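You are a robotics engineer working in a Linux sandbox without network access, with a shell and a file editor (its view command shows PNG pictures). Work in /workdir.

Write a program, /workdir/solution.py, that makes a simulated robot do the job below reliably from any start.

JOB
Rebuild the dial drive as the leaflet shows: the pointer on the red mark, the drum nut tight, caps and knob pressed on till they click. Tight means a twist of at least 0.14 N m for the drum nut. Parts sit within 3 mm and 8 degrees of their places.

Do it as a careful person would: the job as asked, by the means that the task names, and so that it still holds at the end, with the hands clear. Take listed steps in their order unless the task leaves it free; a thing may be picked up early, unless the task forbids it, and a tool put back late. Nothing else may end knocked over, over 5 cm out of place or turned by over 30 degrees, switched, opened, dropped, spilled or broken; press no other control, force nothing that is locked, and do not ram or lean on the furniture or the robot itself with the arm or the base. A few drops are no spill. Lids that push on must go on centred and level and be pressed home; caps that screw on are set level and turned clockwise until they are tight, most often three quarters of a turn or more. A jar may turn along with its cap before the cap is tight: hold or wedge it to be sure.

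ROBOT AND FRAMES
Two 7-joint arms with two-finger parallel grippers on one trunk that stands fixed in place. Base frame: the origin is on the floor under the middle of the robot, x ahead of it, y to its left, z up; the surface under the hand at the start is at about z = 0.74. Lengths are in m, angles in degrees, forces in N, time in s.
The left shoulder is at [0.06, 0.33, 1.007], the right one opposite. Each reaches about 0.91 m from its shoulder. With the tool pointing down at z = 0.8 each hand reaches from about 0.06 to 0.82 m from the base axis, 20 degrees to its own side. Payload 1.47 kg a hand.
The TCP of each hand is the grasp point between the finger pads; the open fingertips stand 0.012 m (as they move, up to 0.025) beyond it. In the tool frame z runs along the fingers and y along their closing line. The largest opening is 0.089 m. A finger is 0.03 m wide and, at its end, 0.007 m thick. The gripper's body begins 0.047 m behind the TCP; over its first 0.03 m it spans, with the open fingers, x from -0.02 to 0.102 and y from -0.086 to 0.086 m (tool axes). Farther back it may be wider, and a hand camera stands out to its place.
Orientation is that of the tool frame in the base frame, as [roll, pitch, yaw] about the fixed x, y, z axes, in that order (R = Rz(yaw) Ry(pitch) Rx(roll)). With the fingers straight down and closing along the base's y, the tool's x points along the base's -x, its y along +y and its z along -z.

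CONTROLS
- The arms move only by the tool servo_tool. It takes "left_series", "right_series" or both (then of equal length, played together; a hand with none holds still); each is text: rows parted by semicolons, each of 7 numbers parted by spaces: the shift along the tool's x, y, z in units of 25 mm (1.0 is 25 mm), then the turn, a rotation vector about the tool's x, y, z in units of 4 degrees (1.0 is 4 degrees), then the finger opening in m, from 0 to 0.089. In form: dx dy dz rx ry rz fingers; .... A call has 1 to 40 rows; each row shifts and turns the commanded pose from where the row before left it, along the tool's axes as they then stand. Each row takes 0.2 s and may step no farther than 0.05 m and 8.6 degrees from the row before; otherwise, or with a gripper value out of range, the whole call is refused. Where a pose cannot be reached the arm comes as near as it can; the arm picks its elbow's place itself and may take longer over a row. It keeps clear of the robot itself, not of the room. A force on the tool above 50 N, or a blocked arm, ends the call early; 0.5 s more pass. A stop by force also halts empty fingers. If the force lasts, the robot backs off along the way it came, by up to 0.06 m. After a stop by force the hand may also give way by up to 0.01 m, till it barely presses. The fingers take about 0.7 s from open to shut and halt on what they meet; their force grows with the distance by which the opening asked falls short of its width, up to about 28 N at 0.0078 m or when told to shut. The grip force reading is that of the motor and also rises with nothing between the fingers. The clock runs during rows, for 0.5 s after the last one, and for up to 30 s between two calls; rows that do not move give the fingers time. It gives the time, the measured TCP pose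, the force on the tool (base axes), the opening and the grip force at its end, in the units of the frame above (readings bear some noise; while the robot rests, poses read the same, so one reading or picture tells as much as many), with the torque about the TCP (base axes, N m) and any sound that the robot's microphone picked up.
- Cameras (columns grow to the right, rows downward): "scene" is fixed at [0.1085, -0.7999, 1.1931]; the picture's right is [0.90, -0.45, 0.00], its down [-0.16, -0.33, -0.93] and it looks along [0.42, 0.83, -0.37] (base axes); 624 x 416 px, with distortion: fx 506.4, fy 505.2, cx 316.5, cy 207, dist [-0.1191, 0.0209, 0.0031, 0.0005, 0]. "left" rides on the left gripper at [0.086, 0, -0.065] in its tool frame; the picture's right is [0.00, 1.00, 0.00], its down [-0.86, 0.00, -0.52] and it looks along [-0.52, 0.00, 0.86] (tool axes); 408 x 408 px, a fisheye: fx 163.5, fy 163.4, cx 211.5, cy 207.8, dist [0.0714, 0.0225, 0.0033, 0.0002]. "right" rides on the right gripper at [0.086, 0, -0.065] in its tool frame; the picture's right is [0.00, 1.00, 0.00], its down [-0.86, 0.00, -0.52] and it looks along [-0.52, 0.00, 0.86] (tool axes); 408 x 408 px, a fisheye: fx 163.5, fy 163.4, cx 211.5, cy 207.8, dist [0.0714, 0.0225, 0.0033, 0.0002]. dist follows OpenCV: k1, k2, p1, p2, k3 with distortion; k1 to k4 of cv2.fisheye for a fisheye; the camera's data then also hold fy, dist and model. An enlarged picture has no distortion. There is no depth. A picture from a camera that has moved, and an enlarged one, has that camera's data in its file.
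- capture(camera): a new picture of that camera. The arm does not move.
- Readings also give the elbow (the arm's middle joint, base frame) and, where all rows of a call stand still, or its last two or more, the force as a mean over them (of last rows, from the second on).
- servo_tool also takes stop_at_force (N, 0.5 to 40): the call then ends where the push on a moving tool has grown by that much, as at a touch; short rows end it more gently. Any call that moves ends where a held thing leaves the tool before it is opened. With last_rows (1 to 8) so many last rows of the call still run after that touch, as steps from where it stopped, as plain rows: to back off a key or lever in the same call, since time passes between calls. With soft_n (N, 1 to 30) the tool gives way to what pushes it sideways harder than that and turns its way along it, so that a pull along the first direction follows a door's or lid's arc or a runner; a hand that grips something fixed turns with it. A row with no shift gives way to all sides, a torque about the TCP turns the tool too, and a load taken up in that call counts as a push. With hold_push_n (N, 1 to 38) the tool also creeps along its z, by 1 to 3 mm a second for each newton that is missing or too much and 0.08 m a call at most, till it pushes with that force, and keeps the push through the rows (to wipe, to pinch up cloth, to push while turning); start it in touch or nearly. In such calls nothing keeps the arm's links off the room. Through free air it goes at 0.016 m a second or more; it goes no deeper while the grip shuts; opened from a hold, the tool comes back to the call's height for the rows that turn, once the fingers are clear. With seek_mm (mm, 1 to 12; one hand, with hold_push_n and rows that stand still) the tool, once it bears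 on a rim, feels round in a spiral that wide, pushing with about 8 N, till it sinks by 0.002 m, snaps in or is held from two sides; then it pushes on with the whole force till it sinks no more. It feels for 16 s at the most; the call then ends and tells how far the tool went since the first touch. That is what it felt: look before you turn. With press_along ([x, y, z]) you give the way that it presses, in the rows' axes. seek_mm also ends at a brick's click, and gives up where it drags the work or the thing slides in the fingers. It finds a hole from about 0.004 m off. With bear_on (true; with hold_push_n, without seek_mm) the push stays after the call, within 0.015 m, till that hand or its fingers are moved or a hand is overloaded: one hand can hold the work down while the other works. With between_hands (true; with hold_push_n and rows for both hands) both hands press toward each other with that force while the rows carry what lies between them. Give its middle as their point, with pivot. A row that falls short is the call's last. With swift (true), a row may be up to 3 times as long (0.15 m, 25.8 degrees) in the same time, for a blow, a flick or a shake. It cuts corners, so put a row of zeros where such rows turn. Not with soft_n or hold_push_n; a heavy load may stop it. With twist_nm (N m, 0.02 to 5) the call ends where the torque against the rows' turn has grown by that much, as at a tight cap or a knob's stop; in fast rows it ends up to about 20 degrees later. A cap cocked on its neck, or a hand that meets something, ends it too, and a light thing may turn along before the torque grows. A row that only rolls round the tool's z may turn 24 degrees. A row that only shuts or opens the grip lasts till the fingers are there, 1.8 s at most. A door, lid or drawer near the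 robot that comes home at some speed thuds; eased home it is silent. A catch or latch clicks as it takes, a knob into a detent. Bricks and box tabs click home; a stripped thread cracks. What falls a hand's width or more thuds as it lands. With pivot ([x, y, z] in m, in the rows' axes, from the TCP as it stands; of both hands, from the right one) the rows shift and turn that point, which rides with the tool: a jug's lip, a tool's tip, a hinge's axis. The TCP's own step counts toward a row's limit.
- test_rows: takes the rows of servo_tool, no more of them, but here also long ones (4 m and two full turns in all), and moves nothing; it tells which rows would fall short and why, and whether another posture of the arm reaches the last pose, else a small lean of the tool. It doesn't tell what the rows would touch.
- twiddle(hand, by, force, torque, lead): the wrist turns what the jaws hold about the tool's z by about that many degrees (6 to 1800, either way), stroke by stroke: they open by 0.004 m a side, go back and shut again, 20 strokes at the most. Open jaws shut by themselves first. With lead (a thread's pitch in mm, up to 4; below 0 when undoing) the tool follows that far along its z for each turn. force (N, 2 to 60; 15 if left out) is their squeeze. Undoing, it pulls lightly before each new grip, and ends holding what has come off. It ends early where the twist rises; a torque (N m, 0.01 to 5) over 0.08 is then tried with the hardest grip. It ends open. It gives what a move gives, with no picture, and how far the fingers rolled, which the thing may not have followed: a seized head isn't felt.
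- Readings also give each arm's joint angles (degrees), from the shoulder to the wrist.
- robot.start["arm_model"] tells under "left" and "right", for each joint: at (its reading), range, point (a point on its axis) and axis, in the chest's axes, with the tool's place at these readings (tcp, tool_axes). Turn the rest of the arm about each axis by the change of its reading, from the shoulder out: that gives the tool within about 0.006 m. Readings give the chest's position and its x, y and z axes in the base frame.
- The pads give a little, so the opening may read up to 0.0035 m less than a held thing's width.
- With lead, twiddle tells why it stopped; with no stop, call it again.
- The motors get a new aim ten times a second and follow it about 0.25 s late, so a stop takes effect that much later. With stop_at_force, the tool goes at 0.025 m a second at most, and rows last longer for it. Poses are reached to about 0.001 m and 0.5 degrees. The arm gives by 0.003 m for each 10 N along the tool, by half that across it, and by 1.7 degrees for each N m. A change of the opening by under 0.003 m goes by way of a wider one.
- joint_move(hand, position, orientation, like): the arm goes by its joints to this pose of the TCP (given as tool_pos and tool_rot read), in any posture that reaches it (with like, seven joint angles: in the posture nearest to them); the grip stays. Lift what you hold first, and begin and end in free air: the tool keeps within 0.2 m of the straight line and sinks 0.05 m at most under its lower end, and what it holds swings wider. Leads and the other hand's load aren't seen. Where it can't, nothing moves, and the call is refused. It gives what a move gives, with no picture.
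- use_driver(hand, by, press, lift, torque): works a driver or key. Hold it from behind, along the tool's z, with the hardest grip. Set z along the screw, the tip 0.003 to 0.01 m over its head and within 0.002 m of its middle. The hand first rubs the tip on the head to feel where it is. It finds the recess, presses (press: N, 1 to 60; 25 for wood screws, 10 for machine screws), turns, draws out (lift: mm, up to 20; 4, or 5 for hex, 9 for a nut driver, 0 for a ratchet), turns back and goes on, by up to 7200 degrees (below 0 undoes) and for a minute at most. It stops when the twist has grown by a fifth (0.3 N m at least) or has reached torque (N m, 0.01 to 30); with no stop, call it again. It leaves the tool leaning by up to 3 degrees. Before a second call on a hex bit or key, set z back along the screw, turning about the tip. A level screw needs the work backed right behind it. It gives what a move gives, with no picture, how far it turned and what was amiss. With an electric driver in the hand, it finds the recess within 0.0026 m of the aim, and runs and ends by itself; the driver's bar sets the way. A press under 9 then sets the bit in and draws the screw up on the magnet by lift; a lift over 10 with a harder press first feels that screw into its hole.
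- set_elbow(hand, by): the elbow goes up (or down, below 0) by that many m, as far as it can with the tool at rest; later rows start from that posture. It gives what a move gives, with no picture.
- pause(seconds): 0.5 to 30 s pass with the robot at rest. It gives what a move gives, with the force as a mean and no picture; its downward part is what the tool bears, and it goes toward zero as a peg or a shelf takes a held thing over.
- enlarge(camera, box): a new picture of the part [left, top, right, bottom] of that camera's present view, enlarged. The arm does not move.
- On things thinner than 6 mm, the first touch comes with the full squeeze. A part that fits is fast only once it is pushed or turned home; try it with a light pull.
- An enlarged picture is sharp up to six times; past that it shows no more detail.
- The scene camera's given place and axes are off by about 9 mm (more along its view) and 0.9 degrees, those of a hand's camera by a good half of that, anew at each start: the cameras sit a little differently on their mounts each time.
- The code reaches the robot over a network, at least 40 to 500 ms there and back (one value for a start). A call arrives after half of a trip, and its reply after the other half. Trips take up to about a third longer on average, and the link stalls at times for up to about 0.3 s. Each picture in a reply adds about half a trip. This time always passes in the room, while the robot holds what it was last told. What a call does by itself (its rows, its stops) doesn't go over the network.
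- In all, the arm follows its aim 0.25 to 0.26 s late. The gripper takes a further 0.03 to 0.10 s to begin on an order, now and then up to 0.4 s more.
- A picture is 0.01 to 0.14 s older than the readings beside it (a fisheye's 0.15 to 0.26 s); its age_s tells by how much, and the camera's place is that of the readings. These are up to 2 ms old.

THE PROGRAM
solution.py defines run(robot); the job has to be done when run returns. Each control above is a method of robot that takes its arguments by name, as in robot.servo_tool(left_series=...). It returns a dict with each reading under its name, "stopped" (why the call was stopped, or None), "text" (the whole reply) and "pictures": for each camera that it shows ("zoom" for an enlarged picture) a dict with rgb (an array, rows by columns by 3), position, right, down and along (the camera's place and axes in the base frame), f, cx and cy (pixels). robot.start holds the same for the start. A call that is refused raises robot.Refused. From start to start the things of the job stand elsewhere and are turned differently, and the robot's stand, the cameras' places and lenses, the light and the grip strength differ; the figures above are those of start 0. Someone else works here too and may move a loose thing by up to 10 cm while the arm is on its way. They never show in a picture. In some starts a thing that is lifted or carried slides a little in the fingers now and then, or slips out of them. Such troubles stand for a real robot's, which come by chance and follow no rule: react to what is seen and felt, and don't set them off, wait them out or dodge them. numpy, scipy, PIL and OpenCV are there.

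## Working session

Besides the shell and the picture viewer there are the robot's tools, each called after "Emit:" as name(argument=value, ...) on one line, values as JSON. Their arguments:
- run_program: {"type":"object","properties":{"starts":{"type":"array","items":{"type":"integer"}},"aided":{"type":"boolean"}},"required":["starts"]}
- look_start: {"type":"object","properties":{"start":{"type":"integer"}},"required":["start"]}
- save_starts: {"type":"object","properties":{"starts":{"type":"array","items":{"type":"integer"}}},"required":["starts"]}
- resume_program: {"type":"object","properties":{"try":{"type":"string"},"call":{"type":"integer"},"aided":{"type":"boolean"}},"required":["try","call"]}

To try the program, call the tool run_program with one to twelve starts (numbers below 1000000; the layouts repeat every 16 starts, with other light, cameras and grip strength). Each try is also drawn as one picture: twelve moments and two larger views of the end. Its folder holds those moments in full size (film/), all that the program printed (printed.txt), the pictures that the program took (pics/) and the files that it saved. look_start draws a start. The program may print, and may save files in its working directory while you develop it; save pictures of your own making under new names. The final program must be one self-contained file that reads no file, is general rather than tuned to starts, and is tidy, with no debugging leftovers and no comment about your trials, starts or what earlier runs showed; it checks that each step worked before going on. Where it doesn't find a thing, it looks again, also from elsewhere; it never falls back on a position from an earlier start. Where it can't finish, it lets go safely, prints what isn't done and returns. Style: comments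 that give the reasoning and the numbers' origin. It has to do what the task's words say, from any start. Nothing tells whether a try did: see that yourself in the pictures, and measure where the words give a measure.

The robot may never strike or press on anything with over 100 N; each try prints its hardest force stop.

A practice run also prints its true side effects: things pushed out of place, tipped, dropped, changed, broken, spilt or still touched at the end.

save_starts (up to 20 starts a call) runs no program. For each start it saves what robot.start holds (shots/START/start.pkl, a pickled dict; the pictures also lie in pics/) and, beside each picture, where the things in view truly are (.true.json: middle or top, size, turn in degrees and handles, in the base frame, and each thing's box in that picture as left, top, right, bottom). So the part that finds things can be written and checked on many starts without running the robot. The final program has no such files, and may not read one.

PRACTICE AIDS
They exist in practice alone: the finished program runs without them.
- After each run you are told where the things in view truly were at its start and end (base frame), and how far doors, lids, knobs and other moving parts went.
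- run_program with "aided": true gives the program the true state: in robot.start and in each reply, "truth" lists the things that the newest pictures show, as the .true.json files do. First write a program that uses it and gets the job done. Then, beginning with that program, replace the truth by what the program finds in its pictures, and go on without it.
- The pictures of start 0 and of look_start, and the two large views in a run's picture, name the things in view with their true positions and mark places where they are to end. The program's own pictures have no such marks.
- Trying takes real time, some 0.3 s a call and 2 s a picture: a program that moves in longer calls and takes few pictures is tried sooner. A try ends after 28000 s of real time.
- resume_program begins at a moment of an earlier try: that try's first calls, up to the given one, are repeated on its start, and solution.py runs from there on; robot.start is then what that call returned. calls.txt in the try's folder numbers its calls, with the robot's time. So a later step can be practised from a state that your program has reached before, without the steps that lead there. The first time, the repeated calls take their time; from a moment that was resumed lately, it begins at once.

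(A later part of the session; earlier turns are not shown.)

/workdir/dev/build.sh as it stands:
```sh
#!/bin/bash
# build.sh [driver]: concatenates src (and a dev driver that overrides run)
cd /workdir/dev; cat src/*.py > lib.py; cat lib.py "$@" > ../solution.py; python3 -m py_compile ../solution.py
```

```bash
cd /workdir; cat dev/src/70_plan.py; sed -n 1,200p dev/src/80_job.py
```

```text
# ---------------------------------------------------------------- room for the hand, and where to grip

@functools.lru_cache
def hand_points(gap):
    """Points on the fingers, and on the gripper's body, the camera and the wrist (tool frame)."""
    def block(xs, ys, zs):
        return [(x, sign * y, z) for x in xs for y in ys for z in zs for sign in (-1, 1)]

    side, tip = gap / 2 / MM, fingertip(gap) / MM
    fingers = (block(np.linspace(-15, 15, 9), side + np.array([0, 3.5, 7]), [tip])
               + block((-15, 15), (side, side + 8), tip - np.array([4, 8, 12, 16, 24, 32]))
               + block(np.linspace(-15, 15, 9), (side + 12, side + 16), [tip - 18]))
    body = (block((-15, 15), (side + 8, side + 30), [tip - 42]) + block((-20, 0, 20), (10, 30, 50, 70, 86), [-47])
            + block((45, 70, 102), (8, 25), [-47])
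            + block((-50, 50), [15], (-90, -130, -170)) + block((-25, 25), [45], (-90, -130, -170)))
    return np.array(fingers) * MM, np.array(body) * MM


class Terrain:
    """Maps of the heights that a hand has to stay above, in cells of 1 mm in the board's frame."""
    HALF = np.array([450, 600])

    def __init__(self, bench, but=None):
        self.bench, self.to_cells = bench, np.diag([1 / MM, 1 / MM, 1, 1]) @ inv(bench.board)
        self.to_cells[:2, 3] += self.HALF + 0.5
        x, y = np.ogrid[-self.HALF[0]:self.HALF[0], -self.HALF[1]:self.HALF[1]]
        behind, beside = x * MM - BOARD_HALF[0], abs(y) * MM - BOARD_HALF[1]
        heights = np.where((abs(x) * MM < BOARD_HALF[0]) & (beside < 0), 0, -BOARD_THICK).astype(np.float32)
        plate = flat_grid(bench.chassis, PLATE_HALF, 0.7 * MM).reshape(-1, 3)
        for points in [plate] + [apply(thing.pose, thing.shape.surface) for thing in bench.things(but)[2:]]:
            np.maximum.at(heights, *self.cells(points))
        self.tight, self.wide = (cv2.dilate(heights, cv2.getStructuringElement(cv2.MORPH_ELLIPSE, (size, size)))
                                 for size in (4 + 1, 24 + 1))
        # What stands round the board is not measured but given room: behind it the leaflet, which rises
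        # at 55 degrees to 0.265 m; beside it a basket or a tray with a 50 mm rim, and cloth up to 0.15 m.
        self.clutter = np.maximum(np.clip(1.43 * (behind - 0.01), 0, 0.27),
                                  np.clip(np.minimum(5 * (beside - 0.015), 0.035 + 0.7 * beside), 0, 0.15)) - BOARD_THICK

    def cells(self, points):
        local = apply(self.to_cells, points)
        return tuple(np.clip(local[..., k].astype(int), 0, 2 * self.HALF[k] - 1) for k in (0, 1)), local[..., 2]

    def clearances(self, frames, points, *maps):
        """For each map and frame, the least height of the points (given in that frame) above the map."""
        cells, z = self.cells(points @ frames[:, :3, :3].transpose(0, 2, 1) + frames[:, None, :3, 3])
        return [(z - heights[cells]).min(1) for heights in maps]

    def cost(self, arm, frames, gaps):
        """How ill the hand frames suit the arm and the room, with the fingers at each of these gaps."""
        cost = np.full(len(frames), np.inf)
        upright = np.flatnonzero(frames[:, 2, 2] < -0.42)  # beyond 65 degrees the wrist comes down on the table
        cost[upright] = arm.strain(frames[upright]) + 4 * (1 + frames[upright, 2, 2])
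        fingers, body = (np.concatenate(points) for points in zip(*map(hand_points, gaps)))
        left = np.flatnonzero(np.isfinite(cost))
        for some in np.array_split(left, len(left) // 2000 + 1):
            tight, wide, loose = self.clearances(frames[some], fingers, self.tight, self.wide, self.clutter)
            solid, doubtful = self.clearances(frames[some], body, self.wide, self.clutter)
            wrist = arm.posture(frames[some])[0][:, 2] - self.bench.table_z
            cost[some] += np.where((tight > 0.9 * MM) & (solid > 8 * MM) & (wrist > 0.11), 0, np.inf)
            cost[some] += (np.maximum(3 * MM - tight, 0) / (3 * MM)) ** 2 + np.clip(-wide / 0.008, 0, 1)
            cost[some] += (np.maximum(-loose, 0) + np.maximum(0.01 - doubtful, 0)) / 0.02
        for failed in self.bench.failed:  # try something else where a grip has gone wrong
            cost += 3 * alike(frames, failed, 0.02, 15)
        return cost

    def safe_height(self, arm, goal):
        """The TCP height at which the hand and its load pass 12 mm over all that lies on the way, and over
        a part 20 mm high that someone may have put there."""
        frames = np.array([arm.aim] + arm.swing(arm.aim, goal, 0.015))
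        points = [*hand_points(round(arm.gap, 3)), *hand_points(arm.gap_asked)]
        if arm.load:
            points.append(apply(arm.load.pose, arm.load.shape.sample))
        clearance, = self.clearances(frames, np.concatenate(points), np.maximum(self.wide, self.clutter).clip(0.02))
        return (frames[:, 2, 3] - clearance).max() + 12 * MM

    def hover(self, hand, gap, top):
        """The frame from which the fingers set out for a grip: 15 mm above the part's top and clear of the clutter.
        Straight down is free by the maps.  But beside the board a rim may hang over leaning fingers; coming along
        their own length, they sweep no room that they do not fill in the end."""
        fingers = hand_points(gap)[0]
        way = UP if self.clearances(hand[None], fingers, self.clutter)[0][0] > 0 else -hand[:3, 2]
        for distance in np.arange(0.03, 0.2, 0.002):
            frame = shift(*distance * way) @ hand
            clutter, = self.clearances(frame[None], fingers, self.clutter)
            if apply(frame, fingers)[:, 2].min() > top + 0.015 and clutter[0] > 5 * MM:
                break
        return frame

    def free_spots(self, radius, arms, count):
        """Places on the board with this much room round them, the ones nearest to both arms first."""
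        room = cv2.distanceTransform((abs(self.tight) < MM).astype(np.uint8), cv2.DIST_L2, 5) * MM
        points = flat_grid(self.bench.board, BOARD_HALF, 0.01).reshape(-1, 3)
        room = room[self.cells(points)[0]]
        far = np.max([np.linalg.norm(points[:, :2] - arm.shoulder[:2], axis=1) for arm in arms], 0)
        spots = []
        for k in np.argsort(np.maximum(far, 0.56) - 3 * np.minimum(room - radius, 0.03)):
            if room[k] > radius and len(spots) < count and all(np.linalg.norm(points[k] - s) > 0.07 for s in spots):
                spots.append(points[k])
        return spots


# Where the pads can take each part: turn about its z (degrees), width, the half-length and the range of
# heights of the patch that they touch (mm).  On a round part the patch is a line.
HOLDS = {PULLEY: [(0, 23, 0, 0, 9)], CAP: [(0, 13, 0, 0, 10.4)], FLYWHEEL: [(0, 48, 0, 0, 14)],
         DRUM: [(0, 22, 0, 9, 20), (0, 58, 0, 0, 9)], KNOB: [(0, 32, 0, 0, 18)], NUT: [(0, 22, 0, 4, 13)],
         POINTER: [(0, 16, 12, 1, 16), (180, 16, 12, 1, 16), (90, 26, 7, 1, 16), (270, 26, 7, 1, 16)]}
SPARE = 9 * MM  # how much wider than the part the fingers open


@functools.lru_cache
def grips(kind):
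    """All ways to hold a part, as batches (width, hand frames in the part's frame, costs), the best first."""
    batches = []
    for spin, width, half, low, high in HOLDS[kind]:
        width, tip, frames, costs = width * MM, fingertip(width * MM), [], []
        patch = np.array([(x, 0, z) for x in np.arange(-half, half + 0.1) for z in np.arange(low + 0.25, high, 0.5)]) * MM
        rest = apply(turn_z(-spin), kind.surface[::3])
        rest = rest[abs(rest[:, 1]) > width / 2 + MM]  # what sticks out into the fingers' way
        offsets = [sign * offset for offset in (4, 7, 9.5, 11.5, 13, 15.5, 18) for sign in (-1, 1)] + [0]
        for lean, offset, depth in itertools.product(range(-180, 180, 10), offsets, np.arange(-3, 7, 1.5)):
            frame = hand_frame(patch.mean(0), 0, lean) @ shift(-offset * MM, 0, depth * MM - tip)
            (x, _, z), (rest_x, _, rest_z) = apply(inv(frame), patch).T, apply(inv(frame), rest).T
            share = ((abs(x) < 14 * MM) & (z < tip - 0.5 * MM)).mean() * (1.6 if half else 1)  # a face has more to give
            if share > 0.38 and not ((abs(rest_x) < 17 * MM) & (rest_z < tip + 1.4 * MM)).any():
                frames.append(turn_z(spin) @ frame)
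                costs.append(6 * max(0, 1 - share) ** 2 + (offset / 12) ** 2 + 1.5 * abs(math.sin(math.radians(lean))))
        order = np.argsort(costs)
        batches += [(width, np.array(frames)[some], np.array(costs)[some])
                    for some in np.array_split(order, len(order) // 60)]
    return sorted(batches, key=lambda batch: batch[2][0])


def spun(kind, pose, step=10):
    """The poses that differ from this one by turns that leave the part as it is."""
    if not kind.round:
        return pose[None]
    flips = [np.eye(4), shift(z=kind.height) @ turn_x(180)][:1 + kind.reversible]
    return np.array([pose @ flip @ turn_z(angle) for flip in flips for angle in range(0, 360, step)])


def aligned(kind, pose, like):
    """The same pose, told so that it is as near as can be to another."""
    if kind.reversible and pose[:3, 2] @ like[:3, 2] < 0:
        pose = pose @ shift(z=kind.height) @ turn_x(180)
    return pose @ turn_z(heading(like[:3, 1] @ pose[:3, :3]) - 90) if kind.round else pose


def best_poses(terrain, arm, poses, extra, width, frames):
    """For each grip (hand frame in the part's frame) the least cost among the part's poses, and that pose.
    The pads have to close about level, or one of them would come down on the part."""
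    hands = poses[:, None] @ frames
    slope = abs(hands[..., 2, 1])
    cost = np.full(slope.shape, np.inf)
    cost[slope < 0.3] = terrain.cost(arm, hands[slope < 0.3], (width, width + SPARE))
    cost += 8 * slope + np.reshape(extra, (-1, 1))
    return cost.min(0), poses[cost.argmin(0)]


Plan = collections.namedtuple("Plan", "cost arm width grip start")


def plan_move(terrain, arms, thing, goals, extra=0.0):
    """The arm and the grip that best take the thing from where it lies to one of the goal poses."""
    best, starts = Plan(np.inf, *[None] * 4), spun(thing.shape, thing.pose)
    for (width, frames, costs), (arm, handicap) in itertools.product(grips(thing.shape), arms):
        if costs[0] > best.cost:
            break
        taking, start = best_poses(terrain, arm, starts, 0.0, width, frames)
        total = costs + taking + handicap
        hopeful = np.flatnonzero(total < best.cost)
        if len(hopeful):
            total = total[hopeful] + best_poses(terrain, arm, goals, extra, width, frames[hopeful])[0]
            if total.min() < best.cost:
                k = hopeful[total.argmin()]
                best = Plan(total.min(), arm, width, frames[k], start[k])
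    return best


def resting_poses(kind, spots, chassis):
    """Poses in which to put a part down on these spots, and their costs.  Let go at a lean it drops onto its foot:
    none tips over below 40 degrees, a flat one below 65.  On its side is the last resort, and the half-way stop
    for a part that is upside down.  The pointer is best laid down turned as it is to sit."""
    leans = [(0, 0), (12, 1), (24, 3), (90, 9)] + [(40, 5)] * bool(kind.width > 2.5 * kind.height)
    axes = [(0, 1, 0), (0, -1, 0)] + [(1, 0, 0), (-1, 0, 0)] * (not kind.round)
    poses, costs = [], []
    for (lean, cost), axis in itertools.product(leans, axes):
        leaning = turn(axis, lean) @ shift(*-kind.middle)
        lowest = apply(leaning, kind.surface)[:, 2].min()
        if (lean or axis == axes[0]) and (kind.round or lowest > -0.016):  # not on the pointer's needle
            for (rank, spot), yaw in itertools.product(enumerate(spots), range(0, 360, 20)):
                poses.append(shift(*spot - lowest * UP) @ turn_z(heading(chassis[:3, 0]) + yaw) @ leaning)
                costs.append(cost + 0.2 * rank + (0 if kind.round else abs(wrap(yaw)) / 90))
    return np.array(poses), np.array(costs)


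# ---------------------------------------------------------------- looking

class Observer:
    """Moves the arms about, one at a time, and keeps the picture of the bench up to date."""

    def __init__(self, robot):
        self.robot = robot
        self.arms = [Arm(robot, "left"), Arm(robot, "right")]
        self.out = list(self.arms)  # the arms that are over the board
        self.bench, self.red_mark = None, None
        self.missing = collections.Counter({PULLEY: 3, CAP: 3, POINTER: 1, FLYWHEEL: 1, DRUM: 1, KNOB: 1, NUT: 1})
        self.surveys = 0

    def drive(self, arm, goal):
        """Travel just high enough.  An arm that falls short twice has wound itself up and gets a fresh posture."""
        for attempt in range(3):
            try:
                return arm.travel(goal, Terrain(self.bench).safe_height(arm, goal))
            except OutOfReach:
                if attempt == 2:
                    arm.unreached.append(goal)
                    raise
            if attempt == 1:
                arm.line(shift(z=0.04) @ arm.aim)
                arm.line(shift(*0.1 * unit(arm.shoulder - arm.aim[:3, 3]) + 0.05 * UP) @ arm.aim)
                point = (0.42, arm.sign * 0.2, 1.04)
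                arm.reset_posture(hand_frame(point, arm.yaw_for(point, 50)))

    def park(self, arm):
        point = (0.27, arm.sign * 0.56, 1.06)
        self.drive(arm, hand_frame(point, arm.yaw_for(point, 40)))
        self.out.remove(arm)

    def go(self, arm, goal):
        for other in list(self.out):
            if other is not arm:
                self.park(other)
        self.out = [arm]
        self.drive(arm, goal)

    def choice_of_arms(self):
        """The arms with their handicaps: the one that is out already goes first."""
        return [(arm, 0.0 if arm in self.out else 0.6) for arm in self.arms]

    def face(self, point, distance, roll=30, lean=0, arm=None, unlike=()):
        """Aim a camera at the point, at about this roll and lean, and from another side than the `unlike` views."""
        terrain, options = Terrain(self.bench), []
        for candidate, handicap in [(arm, 0.0)] if arm else self.choice_of_arms():
            for change, back in itertools.product(range(-80, 121, 20), (0, 0.04)):
                frames = candidate.frames_to_see(point, distance + back, roll + change, lean)
                cost = terrain.cost(candidate, frames, (OPEN,)) + 0.3 * np.arange(len(frames))
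                for view in unlike:
                    cost += 20 * np.maximum(-(frames @ CAMERA)[:, :3, 2] @ unit(view.eye - point) - 0.8, 0)
                cost += handicap + abs(change) / 40 + back / 0.04
                options.append((cost.min(), candidate, frames[cost.argmin()]))
        cost, arm, frame = min(options, key=lambda option: option[0])
        if cost == np.inf:
            raise OutOfReach(f"no camera gets a view of {np.round(point, 3)}")
        if not arm.load:
            arm.gap_asked = OPEN
        self.go(arm, frame)
        return arm

    def see(self, point, distance, radius, *how, **more):
        return self.face(point, distance, *how, **more).look(point, radius)

    def get_bearings(self):
        """Find the chassis and the board from high up, then calibrate both cameras on the dial."""
        views, self.out = [], list(self.arms)
        for ahead, aside in ((0.48, 0.17), (0.38, 0.2), (0.56, 0.2)):
            for arm in self.arms:
                point = (ahead, arm.sign * aside - 0.04, 1.06)
                arm.reset_posture(hand_frame(point, arm.yaw_for(point, 30)))
            views += [arm.look((ahead + 0.09, arm.pose[1, 3] - arm.sign * 0.03, TABLE_Z), 0.28) for arm in self.arms]
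            middle = (0.57, -0.05, TABLE_Z + BOARD_THICK + PLATE_THICK)
            score, chassis = max((search_dial(view, middle, 0.3, range(0, 360, 6), 4 * MM) for view in views[-2:]),
                                 key=lambda found: found[0])
            if score > 0.45:  # the chassis scores 0.55 to 0.7, other things about 0.25
                break
        else:
            raise Trouble("the chassis is nowhere to be seen")
        self.bench, sightings = Bench(chassis, find_board(views, chassis)), []
        for arm in self.arms:
            count = 0
            for roll, lean, along in ((25, 8, 0), (30, -30, 1), (90, 0, -1), (150, -8, 1), (60, -15, -1), (120, -15, 0),
                                      (200, 0, 0), (45, 0, 1)):
                # Without a shift along the dial, a turn of the camera would pass for one of the chassis.
                self.face(apply(chassis, DIAL_MIDDLE + (0.08 * along, 0, 0)), 0.21, roll, lean, arm)
                view = arm.look(apply(chassis, DIAL_MIDDLE), 0.1)
                found = find_dial(view, chassis, 0.03, rises=range(-12, 13, 6))  # as much as a mount can be off
                if found:
                    sightings.append((view, found[1]))
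                    chassis = self.bench.chassis = calibrate(chassis if sightings[1:] else found[0], sightings)[0]
                    count += 1
                if count == 5:
                    break
            if count < 3:
                raise Trouble(f"the {arm.side} camera does not make out the dial")
        marks = [find_red_mark(view, chassis) for view, _ in sightings]
        if not any(mark is not None for mark in marks):
            raise Trouble("the red mark is not to be seen")
        self.red_mark = np.median([mark for mark in marks if mark is not None])
        self.bench.board = find_board(views, chassis)

    def survey(self):
        """Look over the board and 0.1 m round it for the parts that are still missing, in twelve pictures
        that overlap.  Each new survey looks from other sides."""
        near_roll, far_roll, ahead = ((90, 30, 0), (140, 70, 0.02), (50, 110, -0.02))[self.surveys % 3]
        self.surveys += 1
        views = []
        for arm in sorted(self.arms, key=lambda arm: arm not in self.out):
            for column, rows in ((1, (-1, 0, 1)), (1 / 3, (1, 0, -1))):
                for row in rows:
                    point = apply(self.bench.board, (ahead + 0.15 * row, arm.sign * column * 0.265, 0))
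                    views.append(self.see(point, 0.29, 0.125, near_roll if row < 0 else far_roll, -10, arm))
        self.bench.board = refine_board(self.bench.board, views)
        loose = self.bench.loose = []
        for score, thing in self.bench.finds(views, +self.missing):
            wanted = sum(other.shape is thing.shape for other in loose) < self.missing[thing.shape]
            if wanted and all(max(thing.overlap([other]), other.overlap([thing])) < 0.1 for other in loose):
                if score > 0.6 and thing.standing:
                    loose.append(thing)
                else:  # a chance fit would stand in the way of later plans
                    with contextlib.suppress(OutOfReach):
                        self.inspect(thing)

    def replace(self, thing, seen):
        self.bench.loose[:] = [other for other in self.bench.loose if other is not thing] + [seen] * bool(seen)

    def inspect(self, thing):
        """Look at a part closely, from two sides unless it plainly stands.  Returns it, or None if it is not there."""
        kind, point, others = thing.shape, thing.middle, self.bench.things(thing)
        views = []
        for _ in range(2):
            views.append(self.see(point, 0.17, kind.radius + 0.025, unlike=views))
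            evidence, seen = self.bench.recognise(kind, views, point, 0.018, 6, others, thing)
            if seen.standing and evidence > 0.68:
                break
        else:
            for rival in +self.missing:
                rival_evidence, rival_seen = self.bench.recognise(rival, views, point, 0.018, 4, others)
                if rival_evidence > evidence + 0.08:
                    evidence, seen = rival_evidence, rival_seen
        seen.views = views
        if evidence < 0.5 or seen.overlap(others[2:]) > 0.15:
            seen = None
        self.replace(thing, seen)
        return seen if seen and seen.shape is kind else None

    def find(self, kind):
        """A loose part of this kind; of several, the rightmost, as the axles are filled from the right."""
        for surveys in range(4):
            if surveys:
                self.survey()
            for thing in sorted(self.bench.loose, key=lambda thing: thing.middle[1]):
                if thing.shape is kind:
                    thing = thing if thing.views or thing.standing else self.inspect(thing)
                    if thing:
                        return thing
        raise GiveUp(f"no {kind.name} is to be found")

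    def in_the_way(self, arm):
        return self.bench.fitted + ([arm.held()] if arm.load else [])

    def update_chassis(self, frame, points):
        """Take a new sighting over where it differs by more than a single picture's error."""
        if np.linalg.norm(apply(frame @ inv(self.bench.chassis), points) - points, axis=-1).max() > 0.9 * MM:
            self.bench.move_chassis(frame)

    def locate_chassis(self, arm=None):
        """Look at the dial where it was, and if it is not there, all round from higher up."""
        guess = self.bench.chassis
        for roll in (30, 100, 60):
            view = self.see(apply(guess, DIAL_MIDDLE), 0.21, 0.1, roll, 0, arm)
            found = find_dial(view, guess, 0.02, self.in_the_way(view.arm))
            if found:
                return self.update_chassis(place_chassis(view, *found), apply(guess, [axle.foot for axle in AXLES]))
            view = self.see(guess[:3, 3], 0.36, 0.24, roll, -10, arm)
            guess = search_dial(view, guess[:3, 3], 0.13, range(0, 360, 6), 4 * MM)[1]
        raise Trouble("the chassis is not where it was, and cannot be found")

    def glance_at_dial(self, arm, point):
        """Check without moving where the chassis stands near this point.  False if enough of the dial should be
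        in sight, and is not."""
        chassis, things = self.bench.chassis, self.in_the_way(arm)
        along = np.clip(apply(inv(chassis), point)[0], -0.04, 0.04)
        view = arm.look(apply(chassis, DIAL_MIDDLE + (along, 0, 0)), 0.075)
        match = lock_on_dial(view, chassis, things, rough=False)
        if match:
            self.update_chassis(place_chassis(view, chassis, match), point)
        return bool(match) or (dial_marks_in_sight(view, chassis, things) & DIAL_TICKS).sum() < 14

    def check_load(self, arm):
        """See how the part sits in the fingers now.  The pads centre it and square it up, so it can only have
        slid or pitched between them.  What shows along the closing line is the camera's error."""
        kind, expected = arm.load.shape, arm.held()
        view = arm.look(expected.middle, kind.radius + 0.012)
        closing = arm.pose[:3, 1]
        level = unit(np.cross(closing, UP))
        down = np.cross(closing, level)
```

```bash
cd /workdir; sed -n 200,600p dev/src/80_job.py
```

```text
        down = np.cross(closing, level)
        freedom = np.array([np.r_[way, 0, 0, 0] for way in (level, down, closing)] + [np.r_[0, 0, 0, closing]])
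        slides = [way * length * MM for length in (3, 6, 9, 12) for way in (down, level, -level)]
        rated = []
        for slide, pitch in itertools.product([0 * down] + slides, (0, -12, 12)):
            start = shift(*expected.middle + slide) @ turn(closing, pitch) @ shift(*-expected.middle)
            seen = fit(Thing(kind, start @ expected.pose), [view], (), freedom, stay=(0.3, 0, 0.3, 0))
            # Of fits that are about as good, the one with the least change is the likeliest.
            change = np.linalg.norm(seen.middle - expected.middle) / (4 * MM) + seen.turn_from(expected) / 5
            rated.append((seen.evidence([view]) - 0.01 * change, seen))
        evidence, seen = max(rated, key=lambda item: item[0])
        if evidence > 0.3:
            arm.load = Thing(kind, inv(arm.pose) @ shift(*closing * ((expected.middle - seen.middle) @ closing)) @ seen.pose)
        return evidence > 0.3

    def check_seat(self, views, kind, seat):
        """The part on its seat as the pictures show it, or None.  A post leaves it free to rise and little else;
        on the rail it can also slide and rock."""
        others = [thing for thing in self.bench.fitted if np.linalg.norm(thing.pose[:2, 3] - seat[:2, 3]) > MM
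                  or thing.pose[2, 3] > seat[2, 3] + MM] + [Thing(FITTINGS, self.bench.chassis)]
        freedom = np.array([np.r_[way, 0, 0, 0] for way in seat[:3, :3].T] + [np.r_[0, 0, 0, seat[:3, 1]]])
        firm = 20 if len(views) == 1 else 1  # one picture hardly tells a rise from a shift
        freedom, stay, slides = (freedom[:3], (firm, firm, 0), [0]) if kind.round else (freedom, (1, firm, 0, 0), (0, -4, 4))
        tried = [fit(Thing(kind, seat @ shift(slide * MM, 0, rise * MM)), views, others, freedom, stay=stay)
                 for rise in (0, 3, 6, 9) for slide in slides]
        seen = max(tried, key=lambda thing: thing.evidence(views, others))
        seen.views = views
        return seen if seen.evidence(views, others) > 0.4 else None


# ---------------------------------------------------------------- fitting the parts

# The leaflet's steps 2 to 6: the part, its post, and the height of its underside above the plate in mm.
def steps_of_leaflet(chassis):
    axles = sorted(AXLES, key=lambda post: apply(chassis, post.foot)[1])
    return ([(PULLEY, axle, 6) for axle in axles] + [(CAP, axle, 15) for axle in axles] + [(POINTER, None, 2.5)]
            + [(FLYWHEEL, DRIVE_SHAFT, 4), (DRUM, DRUM_SHAFT, 6), (KNOB, DRIVE_SHAFT, 18), (NUT, DRUM_SHAFT, 26)])


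HOVER = 12 * MM  # more than a part can slide and still be held


class Fitter(Observer):
    def seat(self, step):
        _, post, height = step
        foot = post.foot if post else np.array([self.red_mark, RAIL_Y, 0])
        return self.bench.chassis @ shift(*foot + height * MM * UP)

    def resting_places(self, terrain, kind):
        spots = terrain.free_spots(kind.radius + 8 * MM, self.arms, 4)
        if not spots:
            raise GiveUp(f"there is no room on the board for the {kind.name}")
        return resting_poses(kind, spots, self.bench.chassis)

    def plan(self, thing, seat):
        """How to take the part, and whether it can go straight to its seat or is better put down once more."""
        kind, terrain, arms = thing.shape, Terrain(self.bench, thing), self.choice_of_arms()
        direct = plan_move(terrain, arms, thing, spun(kind, seat))
        if direct.cost < 4:
            return direct, True
        poses, costs = self.resting_places(terrain, kind)
        relay = plan_move(terrain, arms, thing, poses, costs)
        onward = plan_move(terrain, arms, Thing(kind, poses[0]), spun(kind, seat))
        if min(direct.cost, relay.cost + onward.cost) == np.inf:
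            raise Trouble(f"the fingers find no way to bring the {kind.name} to its seat")
        # Each further handling is a risk, so it has to be worth something.
        return (direct, True) if direct.cost < relay.cost + onward.cost + 1.5 else (relay, False)

    def pick(self, thing, seat):
        """Take the part.  Returns the arm, and whether the grip suits the seat."""
        kind, confirmed = thing.shape, False
        for _ in range(4):
            plan, direct = self.plan(thing, seat)
            arm, wide = plan.arm, plan.width + SPARE + 0.02  # wide enough to see all of the part
            arm.gap_asked = wide
            self.go(arm, Terrain(self.bench).hover(plan.start @ plan.grip, wide, thing.top))
            # Someone may have moved it meanwhile, so the last look comes from just above.
            view, others = arm.look(thing.middle, kind.radius + 0.02), self.bench.things(thing)
            views = thing.views[-2:] + [view]
            _, seen = self.bench.recognise(kind, views, thing.middle, 0.012, 4, others, thing)
            # A rim or a shadow can spoil this one view; a part that closer looks have just confirmed needs less.
            plain = seen.evidence([view], others) > (0.5 if seen.flat else 0.35) * (0.6 if confirmed else 1)
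            if not plain or seen.flat != thing.flat or seen.turn_from(thing) > 12:
                thing, confirmed = self.inspect(thing), True
                if not thing:
                    raise Trouble(f"the {kind.name} is not where it was")
                continue
            self.replace(thing, seen)
            thing, seen.views = seen, views
            hand, terrain = aligned(kind, seen.pose, plan.start) @ plan.grip, Terrain(self.bench, thing)
            if np.isfinite(terrain.cost(arm, hand[None], (plan.width, plan.width + SPARE))[0]):
                self.grasp(plan, thing, hand, terrain.hover(hand, wide, thing.top))
                return arm, direct
        raise Trouble(f"no grip on the {kind.name} holds up at a closer look")

    def grasp(self, plan, thing, hand, hover):
        """Feel the way from the hover to the grip, shut the fingers and come back."""
        arm, name, fault = plan.arm, thing.shape.name, None
        depth = thing.top + 5 * MM - apply(hand, hand_points(plan.width)[0])[:, 2].min()
        above = between(hand, hover, min(1.0, depth / (hover - hand)[2, 3]))
        self.bench.failed.append(hand)  # until it has proved good
        arm.gap_asked = plan.width + SPARE
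        arm.line(hover, hold=2)
        for goal in (above, hand):
            if arm.line(goal, 0.004, stop_at_force=6) and arm.pose[2, 3] > goal[2, 3] + 1.2 * MM:
                fault = f"a finger met something beside the {name}"
                break
            arm.home_in(goal, 0.7 * MM)
        else:
            arm.fingers(0)
            if not -3.5 * MM < arm.gap - plan.width < 1.5 * MM:  # the pads give by up to 3.5 mm
                fault = f"the fingers closed to {arm.gap / MM:.1f} mm on the {name}"
        if fault:
            arm.fingers(plan.width + SPARE)
            arm.line(hover, 0.008)
            raise Trouble(fault)
        self.replace(thing, None)
        arm.width = plan.width
        arm.load = Thing(thing.shape, shift(*(inv(arm.pose) @ hand)[:3, 3] * (1, 0, 1)) @ inv(plan.grip))
        # First straight up, as the part may lie against the board's edge.
        raised = shift(z=BOARD_THICK + MM) @ arm.aim
        arm.play(arm.path(arm.aim, raised, 0.006) + [raised] + arm.path(raised, hover, 0.01))
        self.bench.failed.pop()

    def carry(self, arm, poses, extra, height):
        """Bring the load to this height above the best of the poses.  Returns that pose, or None if none suits."""
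        cost, pose = best_poses(Terrain(self.bench), arm, poses, extra, arm.width, inv(arm.load.pose)[None])
        if cost[0] == np.inf:
            return None
        self.go(arm, shift(z=height) @ pose[0] @ inv(arm.load.pose))
        self.still_holding(arm)
        return pose[0]

    def still_holding(self, arm):
        if arm.gap < arm.width - 4 * MM:
            name, arm.load = arm.load.shape.name, None
            raise Trouble(f"the {name} slipped out of the fingers")

    def lower(self, arm, hand, force):
        """Down until the load bears with this force; where it binds sideways, give way and go on.
        Returns how far the hand is still above its goal."""
        arm.rest()
        weight = arm.force
        for _ in range(4):
            arm.line(shift(z=hand[2, 3] - 4 * MM - arm.aim[2, 3]) @ arm.aim, 0.002, stop_at_force=force)
            sideways = (arm.force - weight) * (1, 1, 0)
            if arm.pose[2, 3] < hand[2, 3] + 1.6 * MM or np.linalg.norm(sideways) < 1.5:
                break
            arm.line(shift(*0.15 * MM * sideways) @ arm.aim, hold=1)  # the arm gives 0.15 mm a newton across the tool
        return arm.pose[2, 3] - hand[2, 3]

    def let_go(self, arm):
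        """Open, and rise until the fingers are clear of the part."""
        top = arm.held().top
        arm.fingers(arm.width + SPARE)
        arm.load = None
        tips = apply(arm.pose, hand_points(arm.width)[0])[:, 2].min()
        arm.line(shift(z=max(0.0, top - tips) + 0.012) @ arm.aim, 0.008)

    def set_down(self, arm):
        """Put the load down on a free spot of the board, as upright as the grip allows."""
        kind = arm.load.shape
        for _ in range(2):
            poses, costs = self.resting_places(Terrain(self.bench), kind)
            pose = self.carry(arm, poses, costs, HOVER)
            before = arm.load
            if pose is not None:
                self.check_load(arm)
                if apart(before.pose, arm.load.pose)[1] < 6:
                    break
        else:  # just as it hangs
            held = arm.held().pose
            lowest = apply(held, kind.surface)[:, 2].min()
            pose = shift(*(poses[0] - held)[:2, 3], self.bench.board[2, 3] - lowest) @ held
            self.go(arm, shift(z=3 * HOVER) @ pose @ inv(arm.load.pose))
        self.lower(arm, pose @ inv(arm.load.pose), 3)
        self.let_go(arm)
        thing = self.bench.laid_flat(Thing(kind, pose))
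        thing.flat = tilt(pose) < 1  # else it has dropped onto its foot and needs a look
        self.bench.loose.append(thing)

    def insert(self, arm, step):
        """Put the load on its post or on the rail, and press it home if it is one that clicks."""
        kind, post, height = step
        entry = (post.top if post else RAIL_HEIGHT) - height * MM  # how far it slides on
        lost = False
        for attempt in range(5):
            if lost:
                self.locate_chassis(arm)
            if self.carry(arm, spun(kind, self.seat(step)), 0.0, entry + HOVER) is None:
                return False
            if not self.glance_at_dial(arm, self.seat(step)[:3, 3]) and not lost:
                lost = True
                continue
            if not self.check_load(arm):
                raise Trouble(f"the {kind.name} does not sit in the fingers as it was taken")
            hand = aligned(kind, self.seat(step), arm.held().pose) @ inv(arm.load.pose)
            if Terrain(self.bench).cost(arm, hand[None], (arm.width, arm.width + SPARE))[0] == np.inf:
                lost = False
                continue
            above = shift(z=entry + 3 * MM) @ hand
            arm.line(shift(z=HOVER - 3 * MM) @ above)
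            arm.line(above, 0.004, stop_at_force=5)
            arm.home_in(above, 0.4 * MM)
            arm.heard = ""
            left = self.lower(arm, hand, 5)
            if left > entry - 3 * MM and attempt:
                arm.play([], hold=2, hold_push_n=8, seek_mm=4, press_along=(-arm.pose[2, :3]).tolist())
                arm.aim = arm.pose
                left = self.lower(arm, hand, 5)
            self.still_holding(arm)
            if left < entry - 3 * MM and arm.reply["stopped"]:
                break
            arm.line(shift(z=entry + HOVER - left) @ arm.aim, 0.005, hold=1)
            lost = not lost
        else:
            raise Trouble(f"the {kind.name} does not go on")
        for force in (14, 24) if kind in (CAP, KNOB) else ():
            if not clicked(arm):  # the arm gives 0.3 mm a newton along the tool
                arm.line(shift(z=-2 * MM - 0.3 * MM * force) @ arm.aim, 0.001, stop_at_force=force)
        self.let_go(arm)
        return True

    def best_frame(self, frames_for, gap):
        """The arm and hand frame that suit best, of those that the function offers each arm."""
        terrain, options = Terrain(self.bench), []
        for arm, handicap in self.choice_of_arms():
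            frames = np.array(frames_for(arm))
            cost = terrain.cost(arm, shift(z=0.02) @ frames, (gap,)) + handicap
            options.append((cost.min(), arm, frames[cost.argmin()]))
        cost, arm, frame = min(options, key=lambda option: option[0])
        if cost == np.inf:
            raise GiveUp("neither arm reaches the chassis there")
        return arm, frame

    def press(self, thing):
        """Press on a cap or the knob with the shut fingers: with their middle, or at a lean with their low corner."""
        top = apply(thing.pose, thing.shape.height * UP)
        arm, hand = self.best_frame(lambda arm: [
            hand_frame(top, arm.yaw_for(top, roll), lean) @ shift(-0.014 * bool(lean), 0, -fingertip(0))
            for lean in (0, 10, 20) for roll in (30, 60, 90)], 0.0)
        arm.gap_asked = 0.0
        self.go(arm, shift(z=0.012) @ hand)
        arm.home_in(shift(z=0.012) @ hand, 0.7 * MM)
        arm.heard = ""
        self.lower(arm, shift(z=-4 * MM) @ hand, 4)
        for force in (18, 32):
            if not clicked(arm):
                arm.line(shift(z=-2 * MM - 0.3 * MM * force) @ arm.aim, 0.001, stop_at_force=force)
        arm.line(shift(z=0.025) @ arm.aim, 0.008)
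        arm.fingers(0.05)
        return arm

    def tighten(self, step, nut):
        """Screw the nut down its thread of 1 mm pitch.  The twist builds up over the last 30 degrees, and the wrist
        reads it only to 0.05 N m.  So a stop at 0.2 N m shows that the nut is down, and a last pull of 0.3 N m,
        about all that the pads hold, puts it well past the 0.14 asked for."""
        down = False
        for _ in range(9):
            # The fingertips stay 2.5 mm above the knurl's lower edge, well clear of the drum's hub.
            point = np.r_[nut.pose[:2, 3], nut.pose[2, 3] + 6.5 * MM + fingertip(0.022)]
            arm, hand = self.best_frame(lambda arm: [hand_frame(point, arm.yaw_for(point, 50))], 0.034)
            arm.gap_asked = 0.034
            self.go(arm, shift(z=0.015) @ hand)
            arm.home_in(shift(z=0.015) @ hand, 0.7 * MM)
            if arm.line(hand, 0.004, stop_at_force=6):
                raise Trouble("a finger met something beside the nut")
            arm.home_in(hand, 0.35 * MM)
            by, torque = (150, 0.3) if down else (1800, 0.2)
            reply = arm.note(arm.robot.twiddle(hand=arm.side, by=by, force=20, torque=torque, lead=1.0))
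            arm.aim = arm.pose
            arm.line(shift(z=0.02) @ arm.aim, 0.008)
            nut = self.examine(step, arm)
            if not nut:
                raise Trouble("the nut has come off its shaft")
            if down and seated(nut, self.seat(step)):
                return True
            down = "torque" in (reply["stopped"] or "") and seated(nut, self.seat(step))
        raise GiveUp("the nut does not screw down")

    def examine(self, step, arm=None):
        """The part on its seat, or None.  Unless one picture shows it well seated, the chassis is located anew,
        as pressing can shift it, and a second picture is taken from the side."""
        kind = step[0]
        point, radius = apply(self.seat(step), kind.middle), kind.radius + 0.02
        views = [arm.look(point, radius) if arm else self.see(point, 0.17, radius)]
        self.glance_at_dial(views[0].arm, point)
        seen = self.check_seat(views, kind, self.seat(step))
        if not (seated(seen, self.seat(step)) or kind is NUT and seen and seen.evidence(views) > 0.6):
            self.locate_chassis()
            views.append(self.see(apply(self.seat(step), kind.middle), 0.17, radius, 70, unlike=views))
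            seen = self.check_seat(views, kind, self.seat(step))
        return seen

    def finish(self, step, arm=None):
        """Check the part, and press or screw it home.  Returns whether it is fitted, and the part if it is there."""
        kind = step[0]
        for attempt in range(3):
            heard = arm and clicked(arm)
            seen, seat = self.examine(step, arm), self.seat(step)
            if not seen:
                break
            if kind is NUT:
                return self.tighten(step, seen), seen
            if seated(seen, seat) and (heard or attempt or kind not in (CAP, KNOB)):
                return True, seen
            if attempt == 2 or np.linalg.norm((seen.pose - seat)[:2, 3]) > 1.8 * MM:
                break
            arm = self.press(seen)
        return False, seen

    def free_hands(self):
        for arm in list(self.out):
            if arm.load and arm.gap > arm.width - 4 * MM:
                self.set_down(arm)
            arm.load = None
            arm.fingers(max(arm.gap + SPARE, arm.gap_asked))
            arm.line(shift(z=0.03) @ arm.aim, 0.01)

    def do(self, step, in_doubt=False):
        """Fit one part.  After any trouble, take stock anew: the part may be on its seat, or anywhere."""
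        kind = step[0]
        for _ in range(24):
            try:
                if in_doubt:
                    self.free_hands()
                    self.locate_chassis()
                    fitted, seen = self.finish(step)
                else:
                    arm, direct = self.pick(self.find(kind), self.seat(step))
                    if not (direct and self.insert(arm, step)):
                        self.set_down(arm)
                        continue
                    fitted, seen = self.finish(step, arm)
                if fitted:
                    break
                if seen:
                    self.bench.loose.append(seen)  # to be taken off and put on anew
                else:
                    self.survey()
                in_doubt = False
            except (Trouble, self.robot.Refused) as trouble:
                print(f"{kind.name}: {trouble}; looking again")
                in_doubt = True
        else:
            raise GiveUp(f"the {kind.name} could not be fitted")
        self.bench.fitted.append(Thing(kind, self.seat(step)))
        self.missing[kind] -= 1

    def persist(self, action):
        for _ in range(3):
            try:
                return action()
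            except (Trouble, self.robot.Refused) as trouble:
                print(f"{trouble}; trying again")
        raise GiveUp("three tries did not help")

    def rebuild(self):
        self.persist(self.get_bearings)
        self.persist(self.survey)
        steps = steps_of_leaflet(self.bench.chassis)
        for step in steps:
            self.do(step)
        # The pointer alone is not held by anything, and the fingers have since worked next to it.
        self.bench.fitted = [thing for thing in self.bench.fitted if thing.shape is not POINTER]
        self.missing[POINTER] += 1
        self.do(next(step for step in steps if step[0] is POINTER), in_doubt=True)

    def withdraw(self):
        if self.bench:  # else the hands have never come down
            self.free_hands()
            for arm in list(self.out):
                self.park(arm)


def seated(thing, seat):
    """Within 1.8 mm and 5 degrees: the job allows 3 mm and 8 degrees, and the pictures err by up to 1 mm."""
    return bool(thing) and np.all(np.less(apart(thing.pose, seat), (1.8 * MM, 5)))


def clicked(arm):
    return "snap" in arm.heard or "click" in arm.heard


def run(robot):
    fitter = Fitter(robot)
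    try:
        fitter.rebuild()
    except GiveUp as why:
        print(f"Stopped, as {why}.  Not fitted:", ", ".join(kind.name for kind in fitter.missing.elements()))
    try:
        fitter.persist(fitter.withdraw)
    except GiveUp as why:
        print(f"The hands could not be drawn back, as {why}.")
```

```bash
cd /workdir/dev; ./build.sh; grep -c truth ../solution.py; wc ../solution.py; awk 'length>120{print FILENAME": "FNR": "length}' src/*.py; cp ../solution.py sol_026.py; cat d_log.py; cat d_drop.py
```

```text
0
 1898 12404 98729 ../solution.py
src/70_plan.py: 37: 121
src/70_plan.py: 116: 122
src/80_job.py: 212: 125
src/80_job.py: 222: 125

# ---- dev logging
import pickle, time, traceback
np.set_printoptions(precision=2,suppress=True,linewidth=200)
LIMIT=1700; MAXT=5; TROUBLES=[]
_print=print
def print(*a): TROUBLES.append(a); say('PRINT',*a); _print(*a)
TEXTS=[]; LOG=[]; TAG=['']; F=[None]; CLOCK=[0.]
def say(*a): open('log.txt','a').write(f"{CLOCK[0]:6.1f} "+' '.join(str(x) for x in a)+'\n')
def keep(tag,v,**k):
    LOG.append(dict(tag=tag,side=v.arm.side,hand=v.hand,gap=v.gap,mount=v.arm.mount.copy(),t=CLOCK[0],truth=v.truth,pic=dict(rgb=v.rgb,f=v.f,cx=v.middle[0],cy=v.middle[1],position=v.given[:3,3],right=v.given[:3,0],down=v.given[:3,1],along=v.given[:3,2]),**k))
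class Spy:
    def __init__(s,r): s.r=r; s.start=r.start; s.Refused=r.Refused; s.last={}; s.n=0
    def __getattr__(s,n):
        f=getattr(s.r,n)
        def g(**k):
            if CLOCK[0]>LIMIT or len(TROUBLES)>MAXT: raise SystemExit('limit')
            r=f(**k); s.last=r; s.n+=1; CLOCK[0]=r.get('clock',CLOCK[0])
            side='left' if 'left_series' in k else 'right' if 'right_series' in k else k.get('hand')
            o={a:b for a,b in k.items() if 'series' not in a and a not in('press_along','hand','position','orientation','like')}
            if side and (set(o)-{'stop_at_force'} or r.get('stopped') or r.get('heard')): say(f'      #{s.n}',n.replace('servo_tool',''),side[0],o,'z%.1f'%(r[side+'_tool_pos'][2]*1000),'F',r[side+'_wrist_force'],'gap',r[side+'_finger_gap'],('STOP' if 'as much as was asked' in r['stopped'] else r['stopped'][:120]) if r.get('stopped') else '',r.get('heard') or '',r.get('fingers rolled',''))
            if n=='twiddle' or 'seek_mm' in k: say('TEXT',[l for l in r['text'].split('\n') if not l.startswith(('left_','right_','chest','clock'))],r[side+'_torque'])
            return r
        return g
def tell(x):
    if isinstance(x,Thing): return f"<{getattr(x.shape,'name','?')} {(x.middle*1000).round(1)} t{tilt(x.pose):.0f}{'F' if x.flat else ''}>"
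    if isinstance(x,Plan): return 'NOPLAN' if x.arm is None else f"Plan {x.cost:.1f}{x.arm.side[0]} w{x.width*1000:.0f} a{180-tilt(x.grip):.0f} h{180-tilt(x.start@x.grip):.0f} r{x.arm.posture(x.start@x.grip)[2]:.0f} x{apply(inv(x.grip),(0,0,.007))[0]*1000:.0f}"
    if isinstance(x,tuple): return '('+' '.join(map(tell,x))+')'
    if isinstance(x,Arm): return x.side[0]
    if isinstance(x,(float,np.floating)): return f'{x:.4g}'
    if isinstance(x,(Kind,Post)): return x.name
    if isinstance(x,np.ndarray): return str((x[:3,3]*1000).round(1)) if x.shape==(4,4) else ''
    return str(x) if x is None or isinstance(x,(bool,int,str)) else ''
def watch(cls,name,pre=None,post=None):
    f=getattr(cls,name)
    def g(s,*a,**k):
        TAG.append(name); st=pre(s,*a) if pre else None
        try: r=f(s,*a,**k)
        except Exception as e: say('  '*(len(TAG)-2)+name,'RAISED',repr(e)[:200]); raise
        finally: TAG.pop()
        say('  '*(len(TAG)-1)+name,*[tell(x) for x in a[:2]],'->',tell(r),post(s,st,r,*a) if post else '')
        return r
    setattr(cls,name,g)
_look=Arm.look
def look(a,p,r):
    v=_look(a,p,r); v.truth=a.robot.last.get('truth'); b=F[0].bench
    keep(TAG[-1],v,point=np.array(p),load=a.load and (a.load.shape.name,a.load.pose),chassis=b and b.chassis,call=a.robot.n); return v
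Arm.look=look
watch(Observer,'get_bearings',post=lambda s,*a:f"ch {tell(s.bench.chassis)} {heading(s.bench.chassis[:3,0]):.1f} mark {s.red_mark*1000:.1f} "+str([(a.mount[:3,3]*1000).round(1) for a in s.arms]))
watch(Observer,'survey',post=lambda s,*a:f"board {tell(s.bench.board)} "+' '.join(map(tell,s.bench.loose)))
for n in('inspect','locate_chassis'): watch(Observer,n)
watch(Observer,'check_seat',post=lambda s,st,r,v,k,seat:r and f"off {((r.pose-seat)[:3,3]*1000).round(1)} ang {apart(r.pose,seat)[1]:.1f} ev {r.evidence(v):.2f}")
watch(Observer,'check_load',pre=lambda s,a:a.load,post=lambda s,st,r,a:f"moved {((a.load.middle-st.middle)*1000).round(1)} pitch {apart(a.load.pose,st.pose)[1]:.1f}")
_pc=place_chassis
def place_chassis(v,ch,m):
    r=_pc(v,ch,m); say('      chassis seen',((r-ch)[:2,3]*1000).round(2),'%.2f'%wrap(heading(r[:3,0])-heading(ch[:3,0])),len(m[0])); return r
watch(Observer,'glance_at_dial')
_rec=Bench.recognise
def rec(s,k,V,*a):
    r=_rec(s,k,V,*a)
    if TAG[-1]!='survey': say('      recognise',len(V),tell(r))
    return r
Bench.recognise=rec
for n in('plan','pick','grasp','set_down','insert','press','tighten','finish','free_hands','lower'): watch(Fitter,n)
watch(Fitter,'do',post=lambda s,*a:[np.round(a.joints).astype(int) for a in s.out])
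_tr=Arm.travel
def tr(a,g,h):
    a0=a.aim; j0=a.reply[a.side+'_joint angles']; n=len(TEXTS)
    try: _tr(a,g,h)
    except Trouble:
        say('TRAVEL',tell(a0),tell(g),'h%.3f'%h,'got',tell(a.pose),'ang %.1f'%apart(g,a.pose)[1],'post',[[round(float(x),3) for x in a.posture(q)[1:]] for q in(a0,g)],j0,a.reply[a.side+'_joint angles']); raise
Arm.travel=tr
_Fi=Fitter.__init__
def Fi(s,r): F[0]=s; _Fi(s,r)
Fitter.__init__=Fi
def wrapped(body,robot):
    t0=time.process_time()
    try: body(Spy(robot))
    except BaseException as e: say('EXC',traceback.format_exc()); print('EXC',repr(e))
    b=F[0].bench
    import resource; say('END cpu %.0f rss %d'%(time.process_time()-t0,resource.getrusage(0).ru_maxrss//1024))
    pickle.dump(dict(log=LOG,things=robot.start.get('truth'),chassis=b and b.chassis,board=b and b.board,mounts={a.side:a.mount for a in F[0].arms}),open('data.pkl','wb'))
_run=run
def run(robot): wrapped(_run,robot)

MODE='drop'
LIMIT=4200; MAXT=60
RNG=[None]; FORCED=[None]
_do=Fitter.do; _plan=Fitter.plan; _rp=Fitter.resting_places; _pick=Fitter.pick
def rp(s,terrain,kind):
    if FORCED[0] is None: return _rp(s,terrain,kind)
    spots=terrain.free_spots(kind.radius+8*MM,s.arms,4); P=[]
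    for lean in FORCED[0]:
      for ax in ((0,1,0),(0,-1,0)):
        L=turn(ax,lean)@shift(*-kind.middle); low=apply(L,kind.surface)[:,2].min()
        P+=[shift(*sp-low*UP)@turn_z(y)@L for sp in spots for y in range(0,360,20)]
    return np.array(P),np.repeat(2.*np.arange(len(FORCED[0])),len(P)//len(FORCED[0]))
def plan(s,th,seat):
    if FORCED[0] is None: return _plan(s,th,seat)
    T=Terrain(s.bench,th); p=plan_move(T,s.choice_of_arms(),th,*s.resting_places(T,th.shape)); say('forced',tell(p))
    if p.arm is None: raise Trouble('dev: no forced plan')
    return p,False
Fitter.plan=plan; Fitter.resting_places=rp
class Skip(BaseException): pass
N0=[None]
_p2=print
def print(*a):
    _p2(*a)
    if N0[0] is not None and len(TROUBLES)-N0[0]>3: raise Skip()
def truth_near(s,arm,kind,p):
    arm.look(p,.1); T=[t for t in s.robot.last['truth'] if t['name'].split()[-1]==kind.name]
    return [(((np.array(t['centre'])-s.bench.chassis[:3,3])@s.bench.chassis[:3,:3]*1000).round().tolist(),t['tilt']) for t in T if np.linalg.norm(np.array(t['centre'])-p)<.12]
def scramble(s,step):
    kind=step[0]; R=RNG[0]
    if MODE=='drop':
        for _ in range(3):
            arm,direct=s.pick(s.find(kind),s.seat(step))
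            if direct: break
            s.set_down(arm)
        else: return
        a=R.uniform(0,6.28); r=R.choice([.004,.008,.015,.03]); off=shift(r*np.cos(a),r*np.sin(a))
        entry=(step[1].top if step[1] else RAIL_HEIGHT)-step[2]*MM
        cost,pose=best_poses(Terrain(s.bench),arm,spun(kind,s.seat(step)),0.,arm.width,inv(arm.load.pose)[None])
        s.go(arm,off@shift(z=max(entry,.03-step[2]*MM)+HOVER+.004)@pose[0]@inv(arm.load.pose))
        arm.fingers(arm.width+SPARE); arm.load=None; arm.line(shift(z=.05)@arm.aim,hold=5)
        say('SCRAMBLED',kind.name,truth_near(s,arm,kind,s.seat(step)[:3,3]))
    else:
        goal=R.choice([90,180]) if not kind.reversible else 90
        th=s.find(kind)
        for leans in ([90,80],[180,168,156])[:1+(goal==180)]:
            FORCED[0]=leans
            try: arm,_=s.pick(th,s.seat(step)); s.set_down(arm)
            finally: FORCED[0]=None
            p=s.bench.loose[-1].middle; th=s.inspect(s.bench.loose[-1])
            say('SCRAMBLED',kind.name,leans[0],tell(th),truth_near(s,s.out[0],kind,p))
            if not th: break
def do(s,step,in_doubt=False):
    if in_doubt: return _do(s,step,True)
    if RNG[0] is None: RNG[0]=np.random.default_rng(int(abs(s.robot.start['left_tool_pos'][0])*1e4))
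    if MODE=='drop' or step[0] is not PULLEY:
        try: scramble(s,step)
        except (Trouble,GiveUp) as e: say('scramble failed',repr(e))
    N0[0]=len(TROUBLES); t0=CLOCK[0]
    try: _do(s,step,MODE=='drop' or step[0] is not PULLEY); say('RESULT',step[0].name,'ok','%.0fs'%(CLOCK[0]-t0),len(TROUBLES)-N0[0])
    except (Skip,GiveUp) as e:
        say('RESULT',step[0].name,'FAILED',repr(e)); N0[0]=None; s.missing[step[0]]-=1; s.persist(s.free_hands)
    N0[0]=None
Fitter.do=do
Fitter.tighten=lambda s,step,nut:True
_rebuild=Fitter.rebuild
def rebuild(s):
    s.persist(s.get_bearings); s.persist(s.survey)
    for step in steps_of_leaflet(s.bench.chassis): s.do(step)
Fitter.rebuild=rebuild
```

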